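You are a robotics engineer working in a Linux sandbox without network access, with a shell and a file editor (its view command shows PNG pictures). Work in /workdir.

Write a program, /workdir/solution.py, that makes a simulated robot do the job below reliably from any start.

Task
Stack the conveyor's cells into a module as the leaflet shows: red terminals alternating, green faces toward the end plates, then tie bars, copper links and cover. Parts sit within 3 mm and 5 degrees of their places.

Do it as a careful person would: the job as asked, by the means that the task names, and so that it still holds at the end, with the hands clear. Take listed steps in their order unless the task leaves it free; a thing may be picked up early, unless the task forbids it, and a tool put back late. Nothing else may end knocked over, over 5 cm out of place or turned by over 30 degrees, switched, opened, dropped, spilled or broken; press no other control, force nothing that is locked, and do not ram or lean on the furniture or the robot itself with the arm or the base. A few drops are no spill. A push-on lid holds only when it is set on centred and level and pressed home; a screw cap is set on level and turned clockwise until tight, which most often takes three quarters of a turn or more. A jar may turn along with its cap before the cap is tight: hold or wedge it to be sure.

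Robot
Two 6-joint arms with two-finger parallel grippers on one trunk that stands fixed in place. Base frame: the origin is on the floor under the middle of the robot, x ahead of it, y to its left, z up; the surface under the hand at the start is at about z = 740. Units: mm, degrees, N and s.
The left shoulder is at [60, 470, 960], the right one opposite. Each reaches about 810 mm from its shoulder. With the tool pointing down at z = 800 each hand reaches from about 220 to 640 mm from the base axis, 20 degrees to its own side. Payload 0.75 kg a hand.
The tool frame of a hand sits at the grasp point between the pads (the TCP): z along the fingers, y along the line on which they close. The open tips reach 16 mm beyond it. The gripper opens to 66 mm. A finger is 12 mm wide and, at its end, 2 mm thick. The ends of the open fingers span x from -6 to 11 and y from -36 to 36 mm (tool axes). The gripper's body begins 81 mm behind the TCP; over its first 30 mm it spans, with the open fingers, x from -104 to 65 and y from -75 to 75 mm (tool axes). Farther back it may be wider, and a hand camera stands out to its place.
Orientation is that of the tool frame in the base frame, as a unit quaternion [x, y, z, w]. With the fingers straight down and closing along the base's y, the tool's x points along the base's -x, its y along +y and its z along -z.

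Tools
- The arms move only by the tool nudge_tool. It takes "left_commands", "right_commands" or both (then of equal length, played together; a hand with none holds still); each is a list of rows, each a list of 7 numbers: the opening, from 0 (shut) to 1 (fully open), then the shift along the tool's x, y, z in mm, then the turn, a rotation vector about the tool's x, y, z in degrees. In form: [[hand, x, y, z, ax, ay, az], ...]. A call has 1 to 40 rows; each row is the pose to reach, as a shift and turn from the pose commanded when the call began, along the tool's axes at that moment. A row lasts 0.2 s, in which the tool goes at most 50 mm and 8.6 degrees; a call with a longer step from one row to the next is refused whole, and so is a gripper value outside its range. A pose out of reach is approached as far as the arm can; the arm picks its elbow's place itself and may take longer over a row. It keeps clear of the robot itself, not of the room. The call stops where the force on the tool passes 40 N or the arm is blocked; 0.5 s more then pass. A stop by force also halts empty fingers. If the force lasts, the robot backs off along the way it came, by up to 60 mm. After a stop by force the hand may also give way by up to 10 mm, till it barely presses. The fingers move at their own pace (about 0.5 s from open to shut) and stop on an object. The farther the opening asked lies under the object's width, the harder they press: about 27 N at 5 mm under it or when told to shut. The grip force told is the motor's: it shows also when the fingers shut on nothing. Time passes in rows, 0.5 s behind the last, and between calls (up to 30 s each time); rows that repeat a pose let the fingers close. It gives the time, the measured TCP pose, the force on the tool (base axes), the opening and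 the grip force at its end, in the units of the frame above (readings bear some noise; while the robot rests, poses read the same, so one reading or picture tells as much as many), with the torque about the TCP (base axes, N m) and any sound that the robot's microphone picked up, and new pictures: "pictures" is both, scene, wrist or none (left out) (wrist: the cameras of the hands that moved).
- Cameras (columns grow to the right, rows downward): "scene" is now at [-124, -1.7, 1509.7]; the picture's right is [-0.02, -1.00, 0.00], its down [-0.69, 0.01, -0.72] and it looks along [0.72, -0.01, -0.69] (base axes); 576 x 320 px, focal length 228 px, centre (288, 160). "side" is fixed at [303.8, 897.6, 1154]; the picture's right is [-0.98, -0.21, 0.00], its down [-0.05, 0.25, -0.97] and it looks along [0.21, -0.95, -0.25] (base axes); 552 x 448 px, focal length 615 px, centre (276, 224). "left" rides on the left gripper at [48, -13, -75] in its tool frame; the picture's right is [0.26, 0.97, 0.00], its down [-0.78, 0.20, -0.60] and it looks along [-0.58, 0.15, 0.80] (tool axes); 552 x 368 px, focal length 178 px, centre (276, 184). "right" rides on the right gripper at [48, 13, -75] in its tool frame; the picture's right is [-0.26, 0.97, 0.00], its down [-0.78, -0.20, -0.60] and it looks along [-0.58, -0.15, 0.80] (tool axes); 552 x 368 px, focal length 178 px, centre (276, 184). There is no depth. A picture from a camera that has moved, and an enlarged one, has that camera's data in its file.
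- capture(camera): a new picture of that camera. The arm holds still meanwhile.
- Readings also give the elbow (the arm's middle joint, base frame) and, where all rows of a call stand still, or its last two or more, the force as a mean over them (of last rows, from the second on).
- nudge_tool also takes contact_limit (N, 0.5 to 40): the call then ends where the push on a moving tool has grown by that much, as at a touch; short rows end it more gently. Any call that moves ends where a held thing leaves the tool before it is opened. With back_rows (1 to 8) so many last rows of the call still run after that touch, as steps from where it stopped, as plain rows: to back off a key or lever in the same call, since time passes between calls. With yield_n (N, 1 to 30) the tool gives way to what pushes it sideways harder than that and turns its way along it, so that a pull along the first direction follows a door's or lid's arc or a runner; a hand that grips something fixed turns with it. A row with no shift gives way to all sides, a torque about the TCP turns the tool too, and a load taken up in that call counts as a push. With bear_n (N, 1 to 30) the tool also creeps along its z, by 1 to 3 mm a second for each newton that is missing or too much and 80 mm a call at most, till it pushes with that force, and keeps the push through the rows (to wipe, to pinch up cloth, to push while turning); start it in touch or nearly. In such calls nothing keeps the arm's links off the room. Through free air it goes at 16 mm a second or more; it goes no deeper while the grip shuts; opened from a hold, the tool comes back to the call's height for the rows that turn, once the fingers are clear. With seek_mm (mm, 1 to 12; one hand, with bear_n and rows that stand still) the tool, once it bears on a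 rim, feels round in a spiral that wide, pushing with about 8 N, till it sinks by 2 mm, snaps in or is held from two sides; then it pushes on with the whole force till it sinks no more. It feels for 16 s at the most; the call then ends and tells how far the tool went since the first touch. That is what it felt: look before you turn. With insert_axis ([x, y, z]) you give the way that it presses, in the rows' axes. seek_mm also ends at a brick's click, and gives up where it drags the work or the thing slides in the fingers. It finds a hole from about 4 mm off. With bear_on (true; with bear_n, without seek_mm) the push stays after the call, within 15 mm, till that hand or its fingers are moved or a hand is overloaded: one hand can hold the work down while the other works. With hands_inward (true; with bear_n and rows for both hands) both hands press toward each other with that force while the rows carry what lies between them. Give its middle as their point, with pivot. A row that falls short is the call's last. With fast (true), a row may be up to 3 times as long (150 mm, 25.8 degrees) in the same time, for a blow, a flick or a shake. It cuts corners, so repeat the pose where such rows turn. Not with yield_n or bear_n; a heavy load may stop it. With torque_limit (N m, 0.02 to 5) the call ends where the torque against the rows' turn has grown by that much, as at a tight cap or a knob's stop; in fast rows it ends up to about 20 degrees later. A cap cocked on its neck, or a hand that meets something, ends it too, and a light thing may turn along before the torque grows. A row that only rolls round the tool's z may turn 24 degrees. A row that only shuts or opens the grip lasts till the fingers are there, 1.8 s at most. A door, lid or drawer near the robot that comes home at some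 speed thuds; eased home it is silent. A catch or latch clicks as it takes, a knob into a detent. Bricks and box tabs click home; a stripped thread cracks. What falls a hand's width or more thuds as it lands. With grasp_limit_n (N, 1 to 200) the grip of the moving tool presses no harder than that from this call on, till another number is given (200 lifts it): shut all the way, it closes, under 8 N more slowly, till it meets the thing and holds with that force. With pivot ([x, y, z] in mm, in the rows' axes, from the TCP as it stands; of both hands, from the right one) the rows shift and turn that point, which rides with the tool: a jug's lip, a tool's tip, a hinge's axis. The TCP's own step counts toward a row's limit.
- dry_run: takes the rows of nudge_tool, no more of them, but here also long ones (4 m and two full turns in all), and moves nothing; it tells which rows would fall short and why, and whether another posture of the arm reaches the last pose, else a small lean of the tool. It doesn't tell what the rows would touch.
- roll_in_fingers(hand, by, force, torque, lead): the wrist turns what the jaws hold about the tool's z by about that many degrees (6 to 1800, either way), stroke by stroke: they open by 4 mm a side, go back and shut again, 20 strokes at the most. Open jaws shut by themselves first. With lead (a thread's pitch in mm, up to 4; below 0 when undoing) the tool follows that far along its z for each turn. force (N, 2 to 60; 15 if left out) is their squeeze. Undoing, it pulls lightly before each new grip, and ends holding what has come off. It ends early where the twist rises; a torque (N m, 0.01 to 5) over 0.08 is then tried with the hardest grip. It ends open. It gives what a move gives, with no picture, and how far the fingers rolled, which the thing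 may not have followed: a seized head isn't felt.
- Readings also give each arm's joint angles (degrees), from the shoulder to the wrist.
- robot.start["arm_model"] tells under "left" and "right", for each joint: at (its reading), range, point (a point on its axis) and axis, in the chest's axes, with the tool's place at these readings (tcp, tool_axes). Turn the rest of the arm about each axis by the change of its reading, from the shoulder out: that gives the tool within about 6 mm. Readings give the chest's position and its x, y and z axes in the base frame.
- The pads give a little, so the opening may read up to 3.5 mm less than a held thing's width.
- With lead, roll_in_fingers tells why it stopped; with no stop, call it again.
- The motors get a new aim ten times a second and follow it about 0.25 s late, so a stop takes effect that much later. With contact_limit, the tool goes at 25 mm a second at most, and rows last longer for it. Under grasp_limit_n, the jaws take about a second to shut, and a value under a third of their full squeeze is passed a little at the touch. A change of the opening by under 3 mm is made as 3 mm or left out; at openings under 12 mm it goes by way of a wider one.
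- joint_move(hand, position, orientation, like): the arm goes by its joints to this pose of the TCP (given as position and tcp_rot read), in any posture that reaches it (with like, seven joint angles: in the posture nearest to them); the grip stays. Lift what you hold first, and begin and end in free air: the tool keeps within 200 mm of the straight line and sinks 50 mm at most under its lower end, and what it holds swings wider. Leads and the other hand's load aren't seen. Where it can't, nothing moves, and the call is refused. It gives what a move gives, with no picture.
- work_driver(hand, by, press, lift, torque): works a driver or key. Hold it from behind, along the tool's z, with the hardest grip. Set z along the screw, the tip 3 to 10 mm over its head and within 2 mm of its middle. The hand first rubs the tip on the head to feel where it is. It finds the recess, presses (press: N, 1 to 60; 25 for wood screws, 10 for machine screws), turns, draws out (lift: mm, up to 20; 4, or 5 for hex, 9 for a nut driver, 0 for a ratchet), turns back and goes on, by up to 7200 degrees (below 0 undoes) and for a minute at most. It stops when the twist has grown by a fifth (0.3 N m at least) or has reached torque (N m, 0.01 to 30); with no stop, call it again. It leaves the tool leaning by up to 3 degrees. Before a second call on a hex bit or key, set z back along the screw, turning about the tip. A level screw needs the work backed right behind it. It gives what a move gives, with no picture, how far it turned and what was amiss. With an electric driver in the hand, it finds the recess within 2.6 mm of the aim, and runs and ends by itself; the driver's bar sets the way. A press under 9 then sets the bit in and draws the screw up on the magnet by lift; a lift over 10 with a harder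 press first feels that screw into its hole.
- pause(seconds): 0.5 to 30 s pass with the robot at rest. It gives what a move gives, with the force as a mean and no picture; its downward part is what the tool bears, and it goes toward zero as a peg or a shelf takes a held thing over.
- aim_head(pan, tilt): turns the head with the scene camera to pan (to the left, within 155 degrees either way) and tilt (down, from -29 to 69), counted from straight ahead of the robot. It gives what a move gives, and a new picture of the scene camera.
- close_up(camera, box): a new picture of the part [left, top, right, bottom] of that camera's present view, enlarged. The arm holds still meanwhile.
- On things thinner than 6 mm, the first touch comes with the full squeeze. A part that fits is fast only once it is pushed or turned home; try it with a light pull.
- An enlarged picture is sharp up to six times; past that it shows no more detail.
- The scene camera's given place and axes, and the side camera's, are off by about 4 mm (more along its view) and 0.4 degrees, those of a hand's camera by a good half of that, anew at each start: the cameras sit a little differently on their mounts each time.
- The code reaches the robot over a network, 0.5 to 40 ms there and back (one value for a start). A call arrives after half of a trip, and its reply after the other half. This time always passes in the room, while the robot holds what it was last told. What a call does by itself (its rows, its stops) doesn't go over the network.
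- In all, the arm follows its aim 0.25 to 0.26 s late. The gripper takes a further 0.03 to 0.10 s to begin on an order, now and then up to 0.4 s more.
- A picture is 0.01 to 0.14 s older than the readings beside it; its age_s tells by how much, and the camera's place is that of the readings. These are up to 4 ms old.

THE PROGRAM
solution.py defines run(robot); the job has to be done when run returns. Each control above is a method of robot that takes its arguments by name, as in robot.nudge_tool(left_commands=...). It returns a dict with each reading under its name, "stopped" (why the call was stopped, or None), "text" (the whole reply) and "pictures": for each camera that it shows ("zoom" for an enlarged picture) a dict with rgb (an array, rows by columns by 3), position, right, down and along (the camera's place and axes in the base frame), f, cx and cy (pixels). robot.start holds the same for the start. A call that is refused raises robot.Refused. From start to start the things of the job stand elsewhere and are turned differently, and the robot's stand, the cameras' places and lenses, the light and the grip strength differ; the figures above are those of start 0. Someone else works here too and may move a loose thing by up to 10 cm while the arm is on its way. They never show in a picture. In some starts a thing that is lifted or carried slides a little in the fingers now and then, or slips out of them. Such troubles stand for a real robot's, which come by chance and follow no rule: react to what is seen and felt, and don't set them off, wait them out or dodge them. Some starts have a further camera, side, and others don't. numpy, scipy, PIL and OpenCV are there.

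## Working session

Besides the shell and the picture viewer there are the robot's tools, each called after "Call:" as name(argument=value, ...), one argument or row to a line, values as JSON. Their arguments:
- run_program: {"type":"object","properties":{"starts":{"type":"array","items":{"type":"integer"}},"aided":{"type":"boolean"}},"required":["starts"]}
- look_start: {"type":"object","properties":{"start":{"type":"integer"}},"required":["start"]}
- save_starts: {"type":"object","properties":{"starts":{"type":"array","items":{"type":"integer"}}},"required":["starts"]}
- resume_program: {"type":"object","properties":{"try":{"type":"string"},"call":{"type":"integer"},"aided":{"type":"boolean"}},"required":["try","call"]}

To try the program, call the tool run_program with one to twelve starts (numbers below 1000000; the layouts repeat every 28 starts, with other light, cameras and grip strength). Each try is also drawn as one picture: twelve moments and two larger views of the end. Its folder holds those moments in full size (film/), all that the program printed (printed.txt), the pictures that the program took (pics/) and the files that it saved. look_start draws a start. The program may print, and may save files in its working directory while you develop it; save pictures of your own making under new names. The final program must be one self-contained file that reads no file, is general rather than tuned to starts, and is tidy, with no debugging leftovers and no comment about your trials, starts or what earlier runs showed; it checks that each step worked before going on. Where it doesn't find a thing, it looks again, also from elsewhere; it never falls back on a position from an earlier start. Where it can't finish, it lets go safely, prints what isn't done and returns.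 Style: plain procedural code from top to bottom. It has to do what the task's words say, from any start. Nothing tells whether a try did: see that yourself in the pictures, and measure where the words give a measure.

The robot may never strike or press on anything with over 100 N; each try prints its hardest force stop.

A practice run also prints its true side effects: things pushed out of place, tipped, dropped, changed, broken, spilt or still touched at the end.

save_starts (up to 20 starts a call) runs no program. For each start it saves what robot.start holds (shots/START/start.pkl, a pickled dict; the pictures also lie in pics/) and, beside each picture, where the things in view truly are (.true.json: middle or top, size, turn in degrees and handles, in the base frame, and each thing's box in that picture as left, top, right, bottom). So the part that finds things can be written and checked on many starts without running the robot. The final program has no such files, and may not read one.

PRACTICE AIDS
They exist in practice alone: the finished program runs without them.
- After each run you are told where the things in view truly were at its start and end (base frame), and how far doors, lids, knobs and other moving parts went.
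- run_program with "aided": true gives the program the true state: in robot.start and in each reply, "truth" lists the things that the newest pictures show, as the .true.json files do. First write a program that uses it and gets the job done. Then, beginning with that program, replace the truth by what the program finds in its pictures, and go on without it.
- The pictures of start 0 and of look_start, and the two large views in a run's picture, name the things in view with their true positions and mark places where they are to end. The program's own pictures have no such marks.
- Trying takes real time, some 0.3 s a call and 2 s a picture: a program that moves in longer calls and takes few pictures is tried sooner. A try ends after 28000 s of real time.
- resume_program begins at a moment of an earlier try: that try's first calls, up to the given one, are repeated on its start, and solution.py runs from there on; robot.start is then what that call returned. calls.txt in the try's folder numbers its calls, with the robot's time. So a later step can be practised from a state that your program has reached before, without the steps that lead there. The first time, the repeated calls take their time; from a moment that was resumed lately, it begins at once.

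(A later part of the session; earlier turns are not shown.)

View /workdir/tmp/m.png

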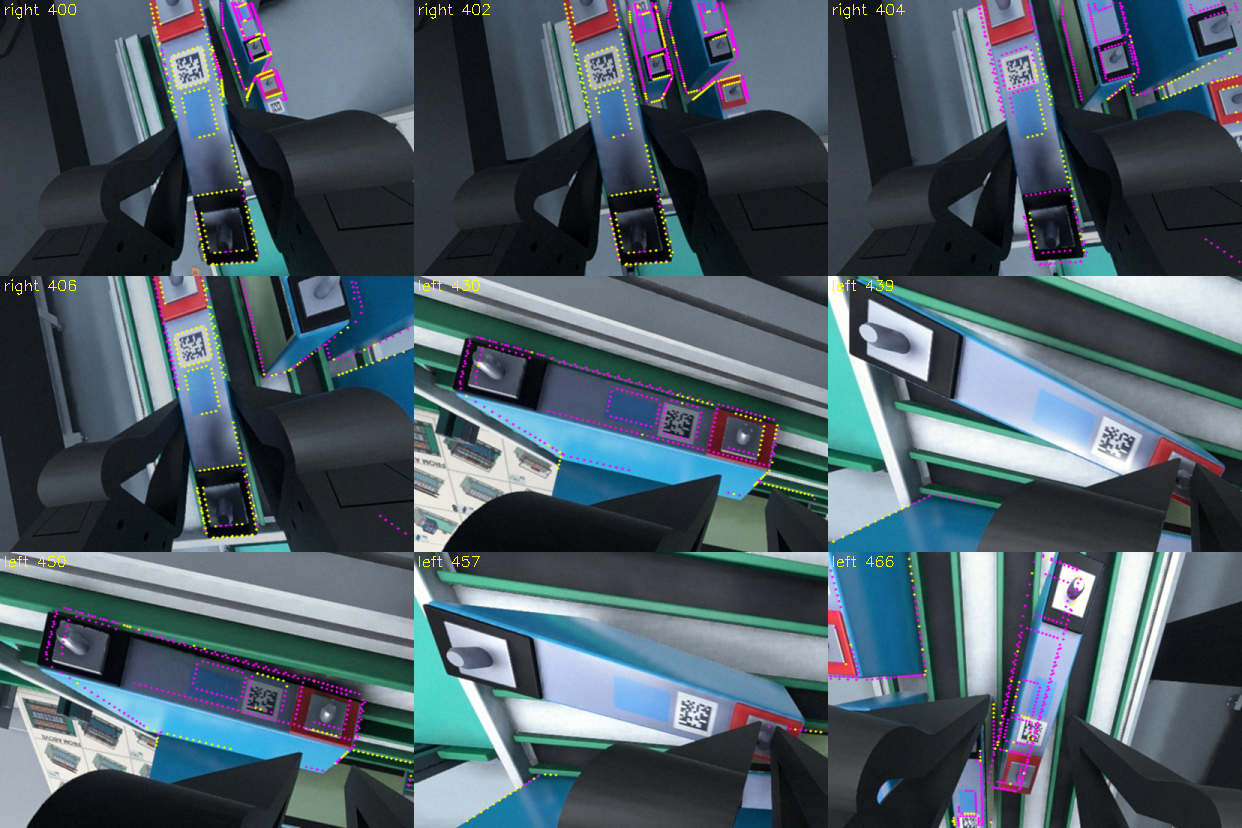

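```bash
cd /workdir && wc -l vis.py models.py arm.py see.py move.py plan.py hand.py find.py job.py solution.py && cat find.py
```

```text
   244 vis.py
   114 models.py
    54 arm.py
   118 see.py
   265 move.py
   373 plan.py
   307 hand.py
   158 find.py
   226 job.py
  1916 solution.py
  3775 total
from hand import *
PARTS = ((CELL, 8), (PLATE, 2), (COVER, 1), (BAR, 2), (LINK, 7))
VIEWS = [(0, 0, 0, 220), (60, 25, 0, 200), (120, 10, 20, 200), (60, 0, -20, 180), (0, 35, 0, 260), (-60, 10, 20, 200), (-120, 20, -20, 200), (-60, 0, 0, 260)]

def view_from(job, arm, middle, yaw, lean, roll, height):
    """Takes the hand to where its camera looks down on a point."""
    out = unit((middle - shoulder(arm.name)) * [1, 1, 0])
    R = turn(lean * np.cross(out, Z) + roll * out) @ turn((yaw + np.degrees(np.arctan2(out[1], out[0]))) * Z) @ DOWN
    ray = R @ (-0.3, 0, 1)
    T = pose(middle + ray * (max(middle[2] + height, TABLE + 260) - middle[2]) / ray[2] - R @ MOUNT[arm.name][:3, 3], R)
    T[2, 3] = max(T[2, 3], TABLE + 205)
    poses = pose(np.outer(np.arange(0, 200, 8), -out)) @ T
    easy = strain(reading_for(arm, poses)) < -4
    need(easy.any(), 'the viewpoint is out of reach')
    make_room(job, arm)
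    travel(job, arm, poses[easy.argmax()])

def calibrate(job, arm, things, origin):
    """Finds the arm's errors from pictures of things whose places are known. Tells whether enough of them served."""
    model, sights = group(things, origin), []
    corners = apply(origin, model.edges[::10, :3])

    def misses(error):
        return np.concatenate([error / ERRORS] + [root @ difference(seen, camera(arm, q, error)) for q, seen, root in sights])
    for view in VIEWS:
        if not attempt(view_from, job, arm, np.r_[corners[:, :2].mean(0), np.median(corners[:, 2])], *view):
            continue
        pic = wrist_picture(job, arm, corners, 30)
        fitted, share, information = best_fit([pic], model, origin, doubt(pic, origin), solids(apart_from(job.things, *things)))
        print(' ', arm.name, round(share, 2), difference(fitted, origin).round(1))  #dbg
        if share > 0.5:
            A = lever(origin[:3, 3] - pic['pose'][:3, 3])
            cov = np.linalg.inv(A.T @ information @ A + 1e-4 * np.eye(6)) + spread(0.3, 0.1)
            sights.append((arm.q, origin @ inv(fitted) @ pic['pose'], np.linalg.cholesky(np.linalg.inv(cov)).T))
            result = least_squares(misses, arm.error, loss='soft_l1', f_scale=2)
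            arm.error, arm.spread = result.x, np.linalg.inv(result.jac.T @ result.jac)
    print(arm.error.round(2), misses(arm.error)[15:].std())  #dbg
    return len(sights) >= 3

def overview(job):
    return scene_pictures(job, apply(job.base.pose, [(0, 390, 100), (50, 0, 20), (30, -400, 0)]), 850)

def work_area(job):
    return job.base.pose[:2, 3] - (260, 700), job.base.pose[:2, 3] + (380, 700)

def mark_green(job, pics):
    """Takes the two cells whose sides have shown the most green for the green ones."""
    for cell, pic in product(loose(job, CELL), pics):
        points, eye = apply(cell.pose, list(product((-50, -25, 0, 25, 50), [14], (55, 65, 74)))), pic['pose'][:3, 3]
        if unit(eye - points[0]) @ cell.pose[:3, 1] > 0.25:
            cell.olive = max(cell.olive, (colour_at([pic], points, COLOURS.index('olive')) * ~hidden(eye, points, solids(job.things))).mean())
    cells = sorted((thing for thing in job.things + job.lost if thing.kind is CELL), key=lambda cell: -cell.olive)
    for rank, cell in enumerate(cells):
        cell.green = rank < 2 and cell.olive > 0.3
    job.greens = sum(cell.green for cell in cells)

def survey(job, pan, tilt):
    """Finds the fixture and the parts by the scene camera. Tells whether it saw the fixture and the conveyor's cells."""
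    job.scene = {**as_picture(job.robot.aim_head(pan=pan, tilt=tilt)['pictures']['scene']), 'doubt': spread(5, 0.4)}
    job.things, job.lost = detect([job.scene], BASE, TABLE, ((150, -800), (900, 600)), 1), []
    if not job.things:
        return False
    base = job.base = job.things[0]
    pics = scene_pictures(job, [base.pose[:3, 3] + (0, 15, 20)], 450)
    T = best_fit(pics, BASE, base.pose, doubt(pics[0], base.pose))[0]
    base.pose, base.fixed = upright(T, TABLE), True
    job.scene.update(pose=base.pose @ inv(T) @ job.scene['pose'], doubt=spread(1, 0.08))
    pics = overview(job)
    for kind, count in PARTS:
        found = detect(pics, kind, BELT if kind is CELL else TABLE, work_area(job), count, job.things)
        print(kind.name, len(found))  #dbg
        job.things += found
        job.lost += [part(kind, base.pose @ pose((200, -100, 0))) for _ in range(count - len(found))]
    if len(loose(job, CELL)) < 5:
        return False
    mark_green(job, pics)
    furnish(job, loose(job, CELL))
    return True

def furnish(job, cells):
    """Marks out the conveyor with its end stop, the leaflet behind the parts, and the free table top."""
    frame = job.base.pose
    belt = apply(inv(frame), np.vstack([outline(cell) for cell in cells]))
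    parts = apply(inv(frame), np.vstack([outline(thing) for thing in job.things if thing.kind is not CELL]))
    back = max(parts[parts[:, 1] > -200, 0].max(), 230)
    leaflet = [((back + 10 + x, -220, 0), (back + 40 + x, 320, 1.5 * x)) for x in range(0, 200, 10)]
    lo, hi = job.conveyor = np.array([belt.min(0) - (45, 32, 50), np.r_[belt.max(0)[:2] + (45, 60), belt[:, 2].min() + 8]])
    job.furniture.append((frame, np.array([job.conveyor, (lo, (hi[0], lo[1] + 28, hi[2] + 12))] + leaflet)))
    row = [cell.pose[1, 3] for cell in cells]
    lanes = [cell.pose @ pose((x, 0, 0), turn(yaw * Z)) for cell in cells for x in range(-75, 76, 25) for yaw in (0, 180)]
    job.lanes = np.array([lane for lane in lanes if min(row) - 5 < lane[1, 3] < max(row) + 5])
    xs = np.arange(-112, -300, -3)
    uv = np.rint(project(job.scene, apply(frame, list(product(xs, range(-300, 101, 20), [0]))))).astype(int).clip(0, 2 * job.scene['centre'].astype(int))
    shade = np.median(job.scene['smooth'][uv[:, 1], uv[:, 0]].sum(1).reshape(len(xs), -1), 1)
    job.table = np.array([(xs[(shade[2:] - shade[:-2]).argmin()] + 12, parts[:, 1].min()), (back, hi[1])])
    print('table', job.table.round().tolist(), 'green', [round(float(cell.olive), 2) for cell in cells])  #dbg

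def discredit(job, kind, T):
    """What the merit of a find loses because a close look has shown no such thing there."""
    return 0.2 * sum(miss.kind is kind and np.linalg.norm((miss.pose - T)[:3, 3]) < 12 for miss in job.misses)

def regain(job, thing, T):
    print('FOUND', thing.kind.name, T[:3, 3], round(lean_of(T)), difference(T, thing.pose))  #dbg
    thing.pose, thing.merit, job.things, job.lost = T, 1, job.things + [thing], apart_from(job.lost, thing)

def resting_place(pics, kind, guess, angles, ground):
    """The pose round a guess, tipped by an angle in a range and resting on a height map, at which a thing best covers its colours."""
    rng, points = np.random.default_rng(2), shell(kind.boxes[:1], 30)
    steps = np.c_[rng.normal(size=(2500, 3)) * (55, 55, 35), rng.uniform(*angles, 2500)]
    for _ in range(7):
        poses = tipped(kind, pose(guess[:3, 3] + steps[:, :3] * (1, 1, 0), turn(steps[:, 2:3] * Z) @ guess[:3, :3]), steps[:, 3].clip(*angles))
        poses = pose(-np.outer(headroom(ground, poses, points), Z)) @ poses
        order = np.argsort(np.linalg.norm(steps[:, :3], axis=1) / 1500 - coverage(pics, kind, poses))[:20]
        steps = np.vstack([steps[order], np.repeat(steps[order], 20, 0) + rng.normal(size=(400, 4)) * (0.4 * steps[order].std(0) + 1)])
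    return poses[order[0]]

def track_down(job, pics, thing):
    """Looks for a lost thing round its last place: standing level or tilted or, if it is tall, leaning or toppled to either side."""
    kind, others, ground = thing.kind, solids(job.things), relief(job, job.things)[0]
    bare, below, finds = [unexplained(pic, kind, others[1:]) for pic in pics], upright(thing.pose, level_under(job, thing.pose)), []
    places = [resting_place(bare, kind, below, angles, ground) for angles in [(0, 0), (-45, -8), (8, 45), (-90, -80), (80, 90)][:5 if kind.hinges else 1]]
    starts = [(upright(T, level_under(job, T)), 0.3, size) for T, size in ((below, 20), (places[0], 8))] + [(T, 5, 6) for T in [below] + places]
    for start, play, size in starts:
        T = best_fit(pics, looks(kind, start), start, spread((size, size, play), play, size), others)[0]
        fits = [fit(pics, looks(kind, start), T @ pose(rotation=turn(yaw * Z)), spread((3, 3, play / 2), play / 2, 2), others) for yaw in (0, 180)]
        T, share, _ = max(fits, key=lambda result: result[1])
        finds.append((share + 0.07 * (play < 1) - discredit(job, kind, T), coverage(bare, kind, T[None])[0], T))
        print('  trace', play, np.round(finds[-1][:2], 2), T[:3, 3].round(), round(lean_of(T)), start[:3, 3].round(), round(lean_of(start)), coverage(bare, kind, start[None]))  #dbg
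    fullest = max(0.25, *(covered for _, covered, _ in finds))
    merit, T = max(((share * min(covered / fullest + 0.1, 1), T) for share, covered, T in finds), key=lambda find: find[0])
    if merit > kind.share + 0.08 and not any(other.kind is kind and same(kind, other.pose, T) for other in job.things):
        regain(job, thing, T if lean_of(T) > 2 else upright(T, T[2, 3]))

def recognise(job, pics):
    """Gives the lost parts the places at which the pictures show new things of their kinds."""
    for thing in job.lost:
        if thing.merit:
            track_down(job, pics, thing)
    for (kind, _), level in product(PARTS, (TABLE, BELT, TABLE + FLOOR, TABLE + FLOOR + 95)):
        count = sum(thing.kind is kind for thing in job.lost)
        for new in detect(pics, kind, level, work_area(job), count + 1, job.things) if count else ():
            lost = [thing for thing in job.lost if thing.kind is kind]
            if lost and abs(level_under(job, new.pose) - level) < 5 and new.merit - discredit(job, kind, new.pose) > 0.9 * kind.share:
                regain(job, min(lost, key=lambda thing: np.linalg.norm(thing.pose[:2, 3] - new.pose[:2, 3])), new.pose)
    mark_green(job, pics)

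def search(job):
    """Looks for lost parts and for the green faces: by the scene camera, then by the hands' cameras from several sides."""
    job.searched = True
    for arm in job.arms:
        attempt(park, job, arm)
    recognise(job, overview(job) + scene_pictures(job, [thing.pose[:3, 3] for thing in job.lost if thing.merit], 450))
    places = apply(job.base.pose, list(product((200, -100), (-350, -100, 150, 400), [0])))
    hint = upright(job.lost[-1].pose, TABLE)[:3, 3] if job.lost else job.lanes[:, :3, 3].mean(0)
    for view, middle in product(VIEWS[::2], sorted([hint, *places], key=lambda place: np.linalg.norm(place - hint))):
        arm = min(job.arms, key=lambda arm: np.linalg.norm(shoulder(arm.name) - middle))
        if (job.lost or job.greens < 2) and attempt(view_from, job, arm, middle, *view[:3], 300):
            recognise(job, [wrist_picture(job, arm, middle[None], 600)])
```

```bash
cd /workdir && cat job.py
```

```text
from find import *

def tilted(home, angle):
    """A cell leaning away from its neighbour on its far edge, which leaves room for the finger between them."""
    edge = home[:3, 3] + 13.25 * Y
    return pose(edge, turn(-angle * X)) @ pose(-edge) @ home

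def slots(job):
    """The module's places in the leaflet's order. A part meets its guides at the heights of the `entries`,
    is let go at one of the `seats` and comes to rest at one of the `homes`."""
    def slot(kind, place, yaw, entries, tolerance, centring, aside=0, holders=(), half=0, green=False):
        homes = [pose(place, turn(angle * Z)) for angle in ([yaw] if kind is CELL else [yaw, yaw + 180])]
        seats = [tilted(homes[0], angle) for angle in (8.5, 11, 14.5, 18, 21)] if kind is CELL else homes
        return SimpleNamespace(kind=kind, homes=job.base.pose @ homes, seats=job.base.pose @ seats, entries=entries, tolerance=tolerance, centring=centring,
                               aside=aside, green=green, holders=holders, points=apply(job.base.pose @ homes[0], [(-half, 0, 15), (half, 0, 15)]))
    plates = [slot(PLATE, (0, side * PLATE_Y, FLOOR), 0, [POSTS], (1, 0.4, 1.2, 0.6, 0.6, 0.3), (0.6, 1.5, 1.5, 1.5, 1, 1), 12 * side) for side in (-1, 1)]
    cells = [slot(CELL, (0, (k - 3.5) * PITCH, FLOOR), 0 if k % 2 else 180, [POSTS, RAILS] if k == 7 else [RAILS], (0.4, 1.5, 1.2, 1, 0.5, 0.6),
                  (1, 0.45, 1.5, 1, 1, 0.5), 14, green=k in (0, 7)) for k in range(8)]
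    bars = [slot(BAR, (x, 0, FLOOR + DECK), 90, [16], (0.4, 0.4, 1.2, 0.4, 1, 0.25), (0.6, 0.6, 1.5, 0.6, 1.5, 0.4), holders=(0, 9), half=PLATE_Y) for x in (26, -26)]
    links = [slot(LINK, (-56 if k % 2 else 56, (k - 3) * PITCH, FLOOR + 95.3), 90, [8.5], (0.5, 0.5, 1.2, 2, 2, 1.5), (0.55, 0.55, 1.5, 2, 2, 1.5),
                  holders=(k + 1, k + 2), half=PITCH / 2) for k in (6, 4, 2, 0, 5, 3, 1)]
    cover = slot(COVER, (0, 0, FLOOR + DECK - 1), 90, [13], (0.4, 0.4, 1.2, 0.4, 0.6, 0.25), (0.6, 0.6, 1.5, 0.6, 1, 0.4), holders=(0, 9), half=PLATE_Y)
    return [plates[0], *cells, plates[1], *bars, *links, cover]

def finished(job):
    """The cells and plates that are still to come, in their places."""
    return [part(slot.kind, slot.homes[0]) for slot in job.slots[len(job.stack):10]]

def next_slot(job, thing):
    return next(slot for slot in job.slots[len(job.stack):] + job.slots if slot.kind is thing.kind and slot.green == thing.green)

def obstacle(boxes, T):
    return part(SimpleNamespace(body=np.array(boxes), boxes=np.array(boxes)), T)

def at_home(thing):
    miss = difference(thing.pose, thing.home)
    return np.hypot(*miss[:2]) < 2.7 and abs(miss[5]) < 4

def check(job, arm, thing, slot):
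    """Makes sure that a part is in its place, by a second look if the first leaves doubt. One that can't be bettered stays."""
    things, thing.moved = [thing] + (job.stack[:-4:-1] if len(job.stack) < 10 else slot.mates), True
    seen = inspect(job, arm, things)
    if not (seen and at_home(thing)) and attempt(view_from, job, arm, thing.home[:3, 3], 0, 10, 0, 200):
        thing.pose = thing.home
        seen = inspect(job, arm, things)
    if not seen:
        lose(job, thing)
        raise Mishap(f'the {thing.kind.name} is not seen in its place')
    need(at_home(thing) or thing.kind is CELL or len(thing.failures) > 1 or plan(job, thing, slot, job.things).cost > 15,
         f'the {thing.kind.name} is off its place')

def carry(job, thing, leg, slot):
    """Carries out a planned leg. A part that comes to its seat joins the stack if it is then seen to be in its place."""
    arm = leg.arm
    print('PLAN', desc(job, thing, leg), thing.kind.name, thing.pose[:3, 3])  #dbg
    make_room(job, arm)
    if leg.grasp.index < 0:
        return stand_up(job, arm, thing, leg.grasp, leg.slip)
    take(job, arm, thing, leg.grasp)
    if np.abs(difference(arm.grip, inv(leg.grasp.hold))[3:]).max() > 4:
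        leg = plan(job, thing, *leg.task)
        need(leg.cost < np.inf, f'there is no way on for the {thing.kind.name} as it lies in the fingers')
        print('ANEW', desc(job, thing, leg))  #dbg
    if not leg.last:
        return set_down(job, arm, leg.goal, leg.dragged)
    insert(job, arm, slot, leg.goal)
    check(job, arm, thing, slot)
    thing.fixed = True
    job.stack.append(thing)

def put_aside(job, arm):
    """Empties a hand: on a free spot, else where its thing was taken from, else right below."""
    if arm.held and not slipped(arm):
        leg = plan(job, arm.held, next_slot(job, arm.held), job.things, [job.base])
        if leg.cost < np.inf and not leg.dragged:
            attempt(set_down, job, arm, leg.goal)
    if arm.held and not slipped(arm):
        attempt(set_down, job, arm, arm.source)
    if arm.held:
        attempt(give_up, job, arm)

def transfer(job, thing, leg, slot=None):
    """Tries a leg. After a mishap it empties the hand and looks for what is lost."""
    if not attempt(carry, job, thing, leg, slot):
        print('FAILED')  #dbg
        thing.failures.append((leg.arm.name, leg.grasp.index))
        put_aside(job, leg.arm)
    leg.arm.offset = pose()
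    if not job.searched:
        search(job)

def intrudes(thing, rooms):
    return hidden(thing.pose[:3, 3] + 900 * Z, outline(thing), solids(rooms)).any()

def move_aside(job, thing, rooms):
    """Moves a loose thing away if it reaches into one of the rooms. Tells whether it went about that."""
    later = [job.base] + ([] if thing.kind is CELL else finished(job))
    if not intrudes(thing, rooms) or (leg := plan(job, thing, next_slot(job, thing), job.things, later, rooms)).cost == np.inf:
        return False
    transfer(job, thing, leg)
    return True

def clear_way(job, thing, slot, cost):
    """Moves one of the loose things aside that lie in a slot, or that bar an easier way of a thing to it: links or, if there is no way at all, cells.
    If they only bar a later leg of the only way, the thing makes the first. Tells whether anything was moved."""
    others = [other for other in apart_from(job.things, thing) if not other.fixed]
    if any(move_aside(job, other, [obstacle(thing.kind.body + [[-8], [8]], slot.seats[0])]) for other in others):
        return True
    for least, kind in (12, LINK), (np.inf, CELL):
        movable = [other for other in others if other.kind is LINK or other.kind is kind]
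        if cost < least or thing.kind is LINK or (easier := plan(job, thing, slot, apart_from(job.things, *movable))).cost >= cost - 2:
            continue
        rooms = [obstacle(thing.kind.body + [[-22], [22]], moved(easier.goal, share * difference(thing.pose, easier.goal))) for share in np.linspace(0, 1, 8)]
        rooms += [obstacle(boxes + [[-20], [20]], thing.pose @ easier.grasp.reach) for boxes in (HAND_BOXES, np.array([((0, -20, -70), (0, 20, 0))]))]
        barring = [(other, rooms if other.kind is CELL else rooms[:1]) for other in movable]
        if any(move_aside(job, *bar) for bar in barring):
            return True
        if cost == np.inf and not easier.last and not any(intrudes(*bar) for bar in barring):
            transfer(job, thing, easier)
            return True
    return False

def outlook(job, thing, slot):
    """The least cost of a part for a slot that follows the cells, and its first leg if that is best made before they come.
    The table before the stack stays free for the cells."""
    stack, front = finished(job)[:-1 if slot.kind is PLATE else None], obstacle([((-300, -100, 0), (100, 200, 5))], job.base.pose)
    waiting = plan(job, thing, slot, apart_from(job.things, *loose(job, CELL)) + stack).cost
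    leg = plan(job, thing, slot, job.things, stack + [front]) if waiting > 9 else None
    print('  outlook', thing.kind.name, round(waiting, 1), leg and round(leg.cost, 1))  #dbg
    return (leg.cost, leg) if leg and leg.cost < waiting - 1 else (waiting, None)

def prepare(job):
    """Brings forward the parts that the stack of cells would shut off."""
    for slot in job.slots[9], job.slots[10], job.slots[12], job.slots[-1]:
        for thing in loose(job, slot.kind):
            for _ in range(4):
                if job.lost or not (leg := outlook(job, thing, slot)[1]):
                    break
                transfer(job, thing, leg)

def choose(job, slot):
    """The loose part for a slot, and its first leg: one that is under way or near if it is easy to fetch, else the easiest.
    A cell is best not lifted over the one before it in its lane. The first end plate is the one that would lose most by waiting."""
    front, choices = job.base.pose[:2, 3] - (150, 0), []
    for thing in sorted(loose(job, slot.kind), key=lambda thing: (not thing.moved, np.linalg.norm(thing.pose[:2, 3] - front))):
        if thing.green == slot.green and not (job.stack and choices and choices[-1][0] < 15):
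            leg = plan(job, thing, slot, job.things)
            behind = any((np.abs((thing.pose - cell.pose)[:3, 3] - (0, 170, 0)) < (30, 90, 10)).all() for cell in loose(job, CELL))
            choices.append((leg.cost + 10 * behind - (0 if job.stack else min(outlook(job, thing, job.slots[9])[0], 200)), thing, leg))
    return min(choices, key=lambda choice: choice[0], default=[None] * 3)[1:]

def raise_fallen(job):
    """Stands up one of the loose parts that lean or lie. Tells whether it went about that."""
    for thing in job.things:
        if not thing.fixed and lean_of(thing.pose) > 12 and len(thing.failures) < 6 and (leg := plan_rise(job, thing)).cost < np.inf:
            transfer(job, thing, leg)
            return True
    return False

def fill(job, slot):
    """Brings the part that is easiest to fetch to a slot, trying anew after mishaps. Tells whether it is seated."""
    slot.mates, count = [job.stack[k] for k in slot.holders], len(job.stack)
    for _ in range(14):
        if not job.searched or not any(thing.green == slot.green for thing in loose(job, slot.kind)):
            search(job)
        if raise_fallen(job):
            continue
        thing, leg = choose(job, slot)
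        if not thing or slot.kind is CELL and job.greens < 2:
            return False
        if clear_way(job, thing, slot, leg.cost):
            continue
        if leg.cost == np.inf:
            print('NO PLAN', thing.kind.name, thing.pose[:3, 3])  #dbg
            return False
        transfer(job, thing, leg, slot)
        if len(job.stack) > count:
            return True
    return False

def get_ready(job):
    """Clears the view, finds the parts and measures the arms against them."""
    for arm in job.arms:
        jump(job, arm, arm.q - (0, 10, -4, 0, 0, 0))
        arm.parked = jump(job, arm, reading_for(arm, park_pose(arm)))
        attempt(park, job, arm)
    need(any(survey(job, pan, tilt) for pan, tilt in ((-14, 48), (10, 44), (-38, 44))), 'the fixture and the cells are not seen')
    cells, job.slots = loose(job, CELL), slots(job)
    job.searched = not job.lost and job.greens == 2
    mark(job, 'seen')  #dbg
    if LAST < 0: return  #dbg
    marks = [(cells, pose(np.mean([cell.pose[:3, 3] for cell in cells], 0))), ([job.base], job.base.pose)]
    for arm, order in zip(job.arms, (marks, marks[::-1])):
        need(any(calibrate(job, arm, *mark) for mark in order), f'the {arm.name} camera does not show enough')

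def build(job):
    """Fills the slots in their order."""
    for slot in job.slots[len(job.stack):]:
        if len(job.stack) >= LAST: return  #dbg
        mark(job, 's%d' % len(job.stack))  #dbg
        if len(job.stack) == 1:
            prepare(job)
            mark(job, 'p')  #dbg
        need(fill(job, slot), f'no {slot.kind.name} could be put in its place')

def run(robot):
    arms = [new_arm(hand, as_picture(robot.start['pictures'][hand])) for hand in SIDE]
    job = SimpleNamespace(robot=robot, arms=arms, things=[], furniture=[(pose(), np.array([ROBOT_DECK]))], stack=[], misses=[])
    mark(job, 'start')  #dbg
    note(job, robot.start)
    if not attempt(get_ready, job):
        print('Not done: nothing was stacked.')
        return
    go_on(job)  #dbg
def go_on(job):  #dbg
    if not attempt(build, job):
        print('Not done, as these parts are missing:', ', '.join(slot.kind.name for slot in job.slots[len(job.stack):]))
    for arm in job.arms:
        put_aside(job, arm)
        attempt(park, job, arm)
LAST = 20  #dbg
def desc(job,thing,leg):  #dbg
    if leg.grasp.index<0: return 'RISE %s c%.0f h%d slip %d'%(leg.arm.name[0],leg.cost,leg.grasp.index,leg.slip)  #dbg
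    qa=reading_for(leg.arm,thing.pose@leg.grasp.reach); qb=reading_for(leg.arm,leg.goal@leg.grasp.hold); w=thing.kind.weight  #dbg
    lean=np.degrees(np.arccos(-leg.grasp.hold[2,2])); ask=np.linalg.norm(rotvec((inv(leg.grasp.hold)@leg.grasp.reach)[:3,:3]))  #dbg
    return '%s c%.0f '%(leg.arm.name[0],leg.cost)+'DRAG'*leg.dragged+('D%.0f'%(overlap(CELL,leg.grasp.hold)-12) if thing.kind is CELL else '')+'L%.0f%s%s q%.0f%s>%.0f%s%s'%(lean,'x' if not leg.grasp.seats else '','a%.0f'%ask if ask>1 else '',qa[1],'H'*int(too_heavy(qa,w+.5)),qb[1],'H'*int(too_heavy(qb,w+.5)),('t%.0f/%.0f'%(np.degrees(np.arccos(leg.goal[2,2])),qb[2]) if thing.kind is CELL else '') if leg.last else '(%.0f,%.0f,%.0f)'%tuple(leg.goal[:3,3]-job.base.pose[:3,3]))  #dbg
```

```bash
cd /workdir && cat hand.py
```

```text
from plan import *

def level_under(job, T):
    """The height of what carries a part at this place: the conveyor, the stack, the fixture's floor, the cover's glass or the table."""
    x, y, _ = apply(inv(job.base.pose), T[:3, 3])
    if ((job.conveyor[0, :2] < (x, y)) & ((x, y) < job.conveyor[1, :2])).all():
        return BELT
    if abs(x) < 75 and -PLATE_Y - 9 < y < (min(len(job.stack), 10) - 5) * PITCH:
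        return TABLE + FLOOR + 95
    on_glass = any((np.abs(apply(inv(cover.pose), T[:3, 3])[:2]) < COVER.body[-1, 1, :2]).all() for cover in loose(job, COVER))
    return TABLE + FLOOR * (on_glass or abs(x) < 75 and -145 < y < 175)

def loose(job, kind):
    return [thing for thing in job.things if thing.kind is kind and not thing.fixed]

def lose(job, thing):
    print('LOST', thing.kind.name, thing.pose[:3, 3])  #dbg
    job.things, job.lost, job.searched = apart_from(job.things, thing), apart_from(job.lost, thing) + [thing], False

def sight(job, arm, thing):
    """Measures a loose thing by the hand's camera. Tells whether it was found."""
    pic = wrist_picture(job, arm, outline(thing), 35)
    cov = doubt(pic, thing.pose) + (spread(4, 3) if lean_of(thing.pose) > 1 else spread((3, 3, 1), 0.3, 3))
    T, share, _ = best_fit([pic], looks(thing.kind, thing.pose), thing.pose, cov, solids(apart_from(job.things, thing)))
    print('  sight', round(share, 2), difference(T, thing.pose))  #dbg
    if share <= max(thing.kind.share, 0.55):
        job.misses.append(part(thing.kind, thing.pose))
        return False
    thing.pose = T if lean_of(T) > 2 else upright(T, T[2, 3])
    return True

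def play_in_grip(arm, *sizes):
    """Covariance of a held thing's pose, from how far it may shift along the tool's axes and turn about them at the pads.
    It may also slide down, and stay askew if it was taken so."""
    T = tool(arm)
    A = lever(arm.held.pose[:3, 3] - apply(T, (0, 0, 12))) @ np.kron(np.eye(2), T[:3, :3])
    return A @ np.diag(np.square(sizes)) @ A.T + spread((0, 0, 3), 0, 0.6 * min(arm.grasp.yaw, 15))

def sight_held(job, arm, pic):
    """Measures how the held thing lies in the fingers; if that agrees with how it was gripped, both count. Tells whether it was found."""
    thing, gripped = arm.held, tool(arm) @ arm.gripped
    cov, others = play_in_grip(arm, 2, 1, 2, 0.3, 2.5, 1.2), solids(apart_from(job.things, thing))
    T, share, information = best_fit([pic], looks(thing.kind, gripped), gripped, cov, others)
    for drop in np.arange(0, max(overlap(thing.kind, inv(arm.grip)) - 12, 1), 10):
        if share < 0.72:
            wide = play_in_grip(arm, 6, 2, 6, 1, 12, 4)
            wider = best_fit([pic], looks(thing.kind, gripped), lifted(thing.pose, -drop), wide, others, 12)
            if wider[1] > share + 0.08:
                (T, share, information), cov = wider, wide
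    if share < 0.8 * thing.kind.share:
        print('  held not seen', round(share, 2), arm.gap)  #dbg
        return False
    kept = play_in_grip(arm, 0.8, 1.5, 0.8, 0.4, 0.4, 1.8)
    miss, precision = difference(T, gripped), np.linalg.inv(2 * np.linalg.inv(information + np.linalg.inv(cov)) + kept)
    print('  held', round(share, 2), difference(inv(tool(arm)) @ T, arm.gripped), np.sqrt(np.diag(np.linalg.inv(information + np.linalg.inv(cov)))), round(miss @ precision @ miss), arm.gap)  #dbg
    if miss @ precision @ miss < 20:
        T = moved(gripped, kept @ precision @ miss)
    else:
        arm.gripped = inv(tool(arm)) @ T
    thing.pose, arm.grip = T, inv(tool(arm)) @ T
    return True

def sight_module(job, arm, mates, points):
    """Finds the module by the hand's camera, which corrects the arm's place, and then each of the mates in it."""
    pic, fixed = wrist_picture(job, arm, points, 25), [thing for thing in job.things if thing.fixed]
    origin = job.base.pose
    T, share, information = best_fit([pic], group(fixed, origin), origin, doubt(pic, origin), solids(apart_from(job.things, *fixed)))
    print('  module', round(share, 2), difference(T, origin), np.sqrt(np.diag(np.linalg.inv(information + np.linalg.inv(doubt(pic, origin))))))  #dbg
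    if share > 0.4:
        pic['pose'], arm.offset = origin @ inv(T) @ pic['pose'], origin @ inv(T) @ arm.offset
        note(job, job.reply)
    for mate in mates:
        T, share, _ = fit([pic], mate.kind, mate.pose, spread((0.5, 0.5, 0.2), 0.3), solids(apart_from(job.things, mate)))
        print('  mate', round(share, 2), difference(T, mate.pose))  #dbg
        if share > 0.4:
            mate.pose = T
    return pic

def sink(job, arm, depth, wiggle=0):
    """Lowers the tool by the shoulder alone, which keeps it best in line. Tells how far it fell short.
    With a wiggle, the wrist circles and the tool rolls to and fro by so many degrees, so that a caught end finds its way in."""
    height, step = tool(arm)[2, 3], np.eye(6)[1] * depth / -slopes(arm)[2, 1]
    rows = np.arange(1, 31 if wiggle else 5)
    swell = np.interp(rows, (0, 4, 8, 24, 30), (0, 0, 1, 1, 0)) * (wiggle > 0)
    waves = np.sin(2 * np.pi * (rows[:, None] / (6, 6, 6, 8, 8, 5) + (0, 0, 0, 0, 0.25, 0))) * (0, 0, 0, 0.65, 0.75, wiggle + PLAY[5])
    path = centres(arm, arm.q + np.outer(np.minimum(rows / (0.75 * len(rows)), 1), step))
    send(job, arm, np.vstack([path + np.sign(step) * PLAY + swell[:, None] * waves, path[-1]]))
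    print('  sink', round(depth, 1), round(height - tool(arm)[2, 3], 1))  #dbg
    return depth - height + tool(arm)[2, 3]

def lower(job, arm, goal):
    """Brings the held thing down till it stands. Tells whether that is at the goal's height."""
    glide(job, arm, lifted(goal, 5) @ inv(arm.grip))
    hunt(job, arm, lifted(goal, 4) @ inv(arm.grip), goal[:3, 3], (1.5, 5, 2, 1, 1, 1) if goal[2, 3] > BELT - 5 else (5, 5, 2, 1, 1, 3), 4)
    stalls = 0
    for _ in range(5):
        stalls += sink(job, arm, np.clip(arm.held.pose[2, 3] - goal[2, 3], 1, 12) + 3) > 1.5
        if stalls > (arm.held.pose[2, 3] - goal[2, 3] > 4):
            break
    print('  set', difference(arm.held.pose, goal))  #dbg
    return arm.held.pose[2, 3] - goal[2, 3] < 7

def let_go(job, arm, gap, distance):
    """Opens the fingers and draws them off. As they slide along a cell that stands on edge, they let it down toward its foot."""
    free = lifted(tool(arm), 20)
    if arm.held and arm.held.kind is CELL and not slipped(arm):
        free = rising(CELL, tool(arm) @ arm.grip)[5] @ backed(inv(arm.grip), overlap(CELL, inv(arm.grip)) - 7)
    arm.held = None
    set_gap(job, arm, gap)
    glide(job, arm, free, backed(free, distance), speed=70, learn=False)

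def leave(job, arm, goal):
    """Lowers the held thing onto a spot close below and lets it go. A spot that proves to be taken is shunned from then on."""
    thing = arm.held
    if not lower(job, arm, goal):
        job.furniture.append((goal, np.array([((-10, -10, 0), (10, 10, thing.pose[2, 3] - goal[2, 3]))])))
        glide(job, arm, lifted(tool(arm), 20), learn=False)
        raise Mishap('the spot is taken')
    thing.pose, thing.moved = upright(thing.pose, goal[2, 3]), True
    let_go(job, arm, arm.grasp.gap, 30)

def convey(job, arm, T, high=90):
    """Carries the held thing to where the tool is at T. A cell is looked at on the way, as it can slide far without leaving the fingers;
    one that has slid to the ground is left there."""
    thing, grip, (room, legs) = arm.held, arm.grip, way_to(job, arm, T, high)

    def watch(q):
        sight_held(job, arm, wrist_picture(job, arm, outline(thing)))
        drop = (apply(tool(arm, q) @ grip, thing.kind.boxes[0]) - apply(thing.pose, thing.kind.boxes[0]))[:, 2].max()
        print('  watch %.1f %.1f' % (drop, (tool(arm, q) - tool(arm))[2, 3]), thing.pose[:3, 3])  #dbg
        if drop > np.clip(room - 4, 8, 16):
            below = upright(thing.pose, level_under(job, thing.pose))
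            if (thing.pose - below)[2, 3] < 4 and lean_of(thing.pose) < 6:
                leave(job, arm, below)
            raise Mishap(f'the {thing.kind.name} hangs too low')
    follow(job, arm, legs, 110, watch=watch if thing.kind is CELL else None)

def give_up(job, arm):
    """Stands the hand's thing on whatever is below, unless it has slipped out already, and leaves it to be looked for."""
    thing = arm.held
    lose(job, thing)
    if not slipped(arm):
        attempt(lower, job, arm, upright(thing.pose, level_under(job, thing.pose)))
    let_go(job, arm, arm.grasp.width + thing.kind.ease, 30)

def pinch(job, arm, thing, grasp):
    """Brings the open fingers round a thing and shuts them."""
    arm.opening, expected, depth = grasp.gap / 66, thing.pose, max(overlap(thing.kind, grasp.hold) - 2, 25)
    travel(job, arm, backed(thing.pose @ grasp.reach, depth + 25))
    if not sight(job, arm, thing):
        lose(job, thing)
        raise Mishap(f'the {thing.kind.name} is no longer there')
    need((np.abs(difference(thing.pose, expected)) < 10).all(), f'the {thing.kind.name} stands otherwise than thought')
    goal = thing.pose @ grasp.reach
    tips = apply(goal, (0, 0, 12))
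    try:
        glide(job, arm, backed(goal, depth), backed(goal, 4))
        hunt(job, arm, backed(goal, 4), tips, (1.5, 1.5, 3, 1.5, 1.5, 1.5), 6)
        need(hunt(job, arm, goal, tips, (1.5, 1.5, 0.8, 1.5, 1.5, 1.5)) < 5, 'something is in the way of the fingers')
    except Mishap:
        lose(job, thing)
        glide(job, arm, backed(tool(arm), depth + 25), learn=False)
        raise
    set_gap(job, arm, 0)

def take(job, arm, thing, grasp):
    """Grips a thing and lifts it a little."""
    pinch(job, arm, thing, grasp)
    miss = difference(inv(tool(arm)) @ thing.pose @ grasp.reach, pose())
    print('  gap', arm.gap, job.reply[arm.name + '_finger_force'], miss)  #dbg
    arm.held, arm.grasp, arm.source = thing, grasp, thing.pose
    arm.grip = arm.gripped = moved(pose(), miss * (1, 0, 1, 0, 1, 0)) @ inv(grasp.hold)
    need(not slipped(arm), 'the fingers have shut on nothing')
    glide(job, arm, lifted(tool(arm), 25), speed=60)
    if not sight_held(job, arm, wrist_picture(job, arm, outline(thing))):
        give_up(job, arm)
        raise Mishap(f'the {thing.kind.name} does not lie rightly in the fingers')
    if overlap(thing.kind, inv(arm.grip)) < overlap(thing.kind, grasp.hold) - 12:
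        leave(job, arm, arm.source)
        raise Mishap(f'the {thing.kind.name} has slid in the fingers')

def stand_up(job, arm, thing, grasp, slip):
    """Tips a toppled thing back onto its foot, and leaves it to be looked for."""
    pinch(job, arm, thing, grasp)
    stages = rising(thing.kind, thing.pose)
    print('  gap', arm.gap, difference(tool(arm), stages[0] @ grasp.hold))  #dbg
    lose(job, thing)
    job.misses.append(part(thing.kind, thing.pose))
    try:
        need(arm.gap > grasp.width - 3, 'the fingers have shut on nothing')
        poses, thing.pose, thing.moved = swing(stages, grasp.hold, slip), stages[-1], True
        glide(job, arm, *poses[1:], speed=50, learn=False)
        hunt(job, arm, poses[-1], apply(poses[-1], (0, 0, 12)), (2, 2, 1.5, 3, 3, 3), 4)
        wrist_picture(job, arm, outline(thing)); print('  swung', arm.gap)  #dbg
    finally:
        let_go(job, arm, grasp.gap, 30)

def set_down(job, arm, goal, dragged=False):
    """Stands the held thing on a free spot."""
    thing = arm.held
    if dragged:
        follow(job, arm, [slide(arm, arm.q, goal)], 50, learn=False)
        print('  slid', difference(thing.pose, goal), job.reply[arm.name + '_force'])  #dbg
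    else:
        convey(job, arm, lifted(goal, 20) @ inv(arm.grip))
    sight_held(job, arm, wrist_picture(job, arm, outline(thing)))
    leave(job, arm, goal)

def mated(slot, seat, play):
    """A seat that follows the pins, studs or lugs of its mates as they were last seen, but for the play on them."""
    if not slot.mates:
        return seat
    a, b = np.array([apply(mate.pose @ inv(mate.home), point) for mate, point in zip(slot.mates, slot.points)])
    swing = np.cross(unit(slot.points[1] - slot.points[0]), unit(b - a))[2]
    shift = ((a + b) / 2 - np.mean(slot.points, 0))[:2]
    return moved(seat, np.r_[shift - np.clip(shift, -play, play), 0, 0, 0, np.degrees(swing)])

def inspect(job, arm, things):
    """Measures parts that stand in the module against the fixture, or against the full stack. Tells whether the first was found."""
    origin, fixed = job.base.pose, [job.base] + (job.stack if len(job.stack) >= 10 else [])
    pic = wrist_picture(job, arm, np.vstack([outline(job.base), outline(things[0])]), 5)
    T, share, information = best_fit([pic], group(fixed, origin), origin, doubt(pic, origin), solids(apart_from(job.things, *fixed)))
    pic['pose'], shares = origin @ inv(T) @ pic['pose'], []
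    print('  base', round(share, 2), difference(T, origin), np.sqrt(np.diag(np.linalg.inv(information + np.linalg.inv(doubt(pic, T))))))  #dbg
    for thing in things:
        T, share, _ = best_fit([pic], looks(thing.kind, thing.pose), thing.pose, spread((1.5, 1.5, 0.1), 0.05, 1), solids(apart_from(job.things, thing)))
        print('  RESULT' if thing is things[0] else '    other', thing.kind.name, round(share, 2), difference(T, thing.home)[[0, 1, 5]])  #dbg
        shares.append(share)
        if share > 0.45:
            thing.pose = T
    return shares[0] > 0.45

def insert(job, arm, slot, seat):
    """Brings the held thing over its seat, lowers it till it has entered, centres it there and leaves it."""
    thing, along = arm.held, job.base.pose[:3, 1]
    side, top = 4 * along * (thing.kind is CELL), slot.entries[0]

    def goal(rise, shift=0, play=0):
        return pose(rise * Z + shift) @ mated(slot, seat, play) @ inv(arm.grip)

    def above(rise):
        return (tool(arm) - goal(rise))[2, 3]

    def poised(T):
        """The pose from which the shoulder alone lowers the tool to T."""
        need(strain(reading_for(arm, T)) < 4, f'as the {thing.kind.name} lies in the fingers, its seat is out of reach')
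        return tool(arm, reading_for(arm, T) + np.eye(6)[1] * 2 / slopes(arm)[2, 1])

    def look():
        points = [outline(thing), apply(seat, thing.kind.edges[::5, :3])] + [outline(job.base)] * (len(job.stack) < 2)
        pic = sight_module(job, arm, slot.mates, np.vstack(points))
        need(sight_held(job, arm, pic), f'the {thing.kind.name} is not seen in the fingers')

    def higher_end():
        ends = np.outer((-1, 1), X) * thing.kind.boxes[0, 1, 0]
        return (apply(thing.pose, ends) - apply(seat, ends))[:, 2].max()

    def ceiling(entry, margin):
        q = reading_for(arm, goal(entry + 2))
        return q[1] - margin if too_heavy(q, load(arm) + 1) else 90

    def enter(entry, again):
        mouth, depth = seat[:3, 3] + entry * Z, min(entry - 2, 7)
        glide(job, arm, goal(entry + 4, side), speed=50, learn=not again, high=ceiling(entry, 0.7))
        for _ in range(3):
            aim = poised(goal(entry, side))
            before = reading_for(arm, aim)
            hunt(job, arm, aim, mouth, slot.tolerance, 8)
            look()
            if np.linalg.norm(difference(poised(goal(entry, side)), tool(arm, before))[:3]) < 1.5:
                break
        hunt(job, arm, poised(goal(entry, side)), mouth, slot.tolerance)
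        print('  before', difference(thing.pose, lifted(mated(slot, seat, 0), entry)), arm.q)  #dbg
        sink(job, arm, above(entry - depth), np.degrees(2.5 / thing.kind.edges[:, 0].max()) * (again or thing.kind is PLATE))
        if thing.kind is PLATE:
            look()
        print('  entered', difference(thing.pose, lifted(mated(slot, seat, 0), entry)), higher_end() - entry)  #dbg
        return above(entry) < -0.5 * depth and (thing.kind is not PLATE or higher_end() < entry - 4)

    def centre():
        for rise in np.arange(2.5, above(0) - 2.5, 11)[::-1]:
            glide(job, arm, goal(rise), speed=40, learn=False)
            if above(rise) > 6:
                print('  JAM', rise, above(rise))  #dbg
                look()
                return False
        push = 0
        for count in range(3 + (thing.kind is CELL)):
            hunt(job, arm, poised(goal(0, push, 0.6)), seat[:3, 3], slot.centring, 5)
            sink(job, arm, above(0) + 2.5)
            look()
            miss = difference(thing.pose, mated(slot, seat, 0.6))
            print('  down', miss)  #dbg
            if np.linalg.norm(miss[:2] / slot.centring[:2]) < 2.2:
                break
            push = -side / 4 * min(count * miss[:3] @ along, 5)
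        return higher_end() < 5.5
    convey(job, arm, goal(top + 14, slot.aside * along), ceiling(top, 2))
    look()
    if slot.aside:
        glide(job, arm, goal(top + 14, side), high=ceiling(top, 0.7))
    for entry in slot.entries:
        if not any(enter(entry, count > 0) and (entry > slot.entries[-1] or centre()) for count in range(6)):
            glide(job, arm, goal(top + 4, side), speed=40, learn=False)
            raise Mishap(f'the {thing.kind.name} does not go in')
    thing.pose = thing.home = min(slot.homes, key=lambda home: np.abs(home - seat).sum())
    let_go(job, arm, arm.grasp.width + thing.kind.ease, 90)
```

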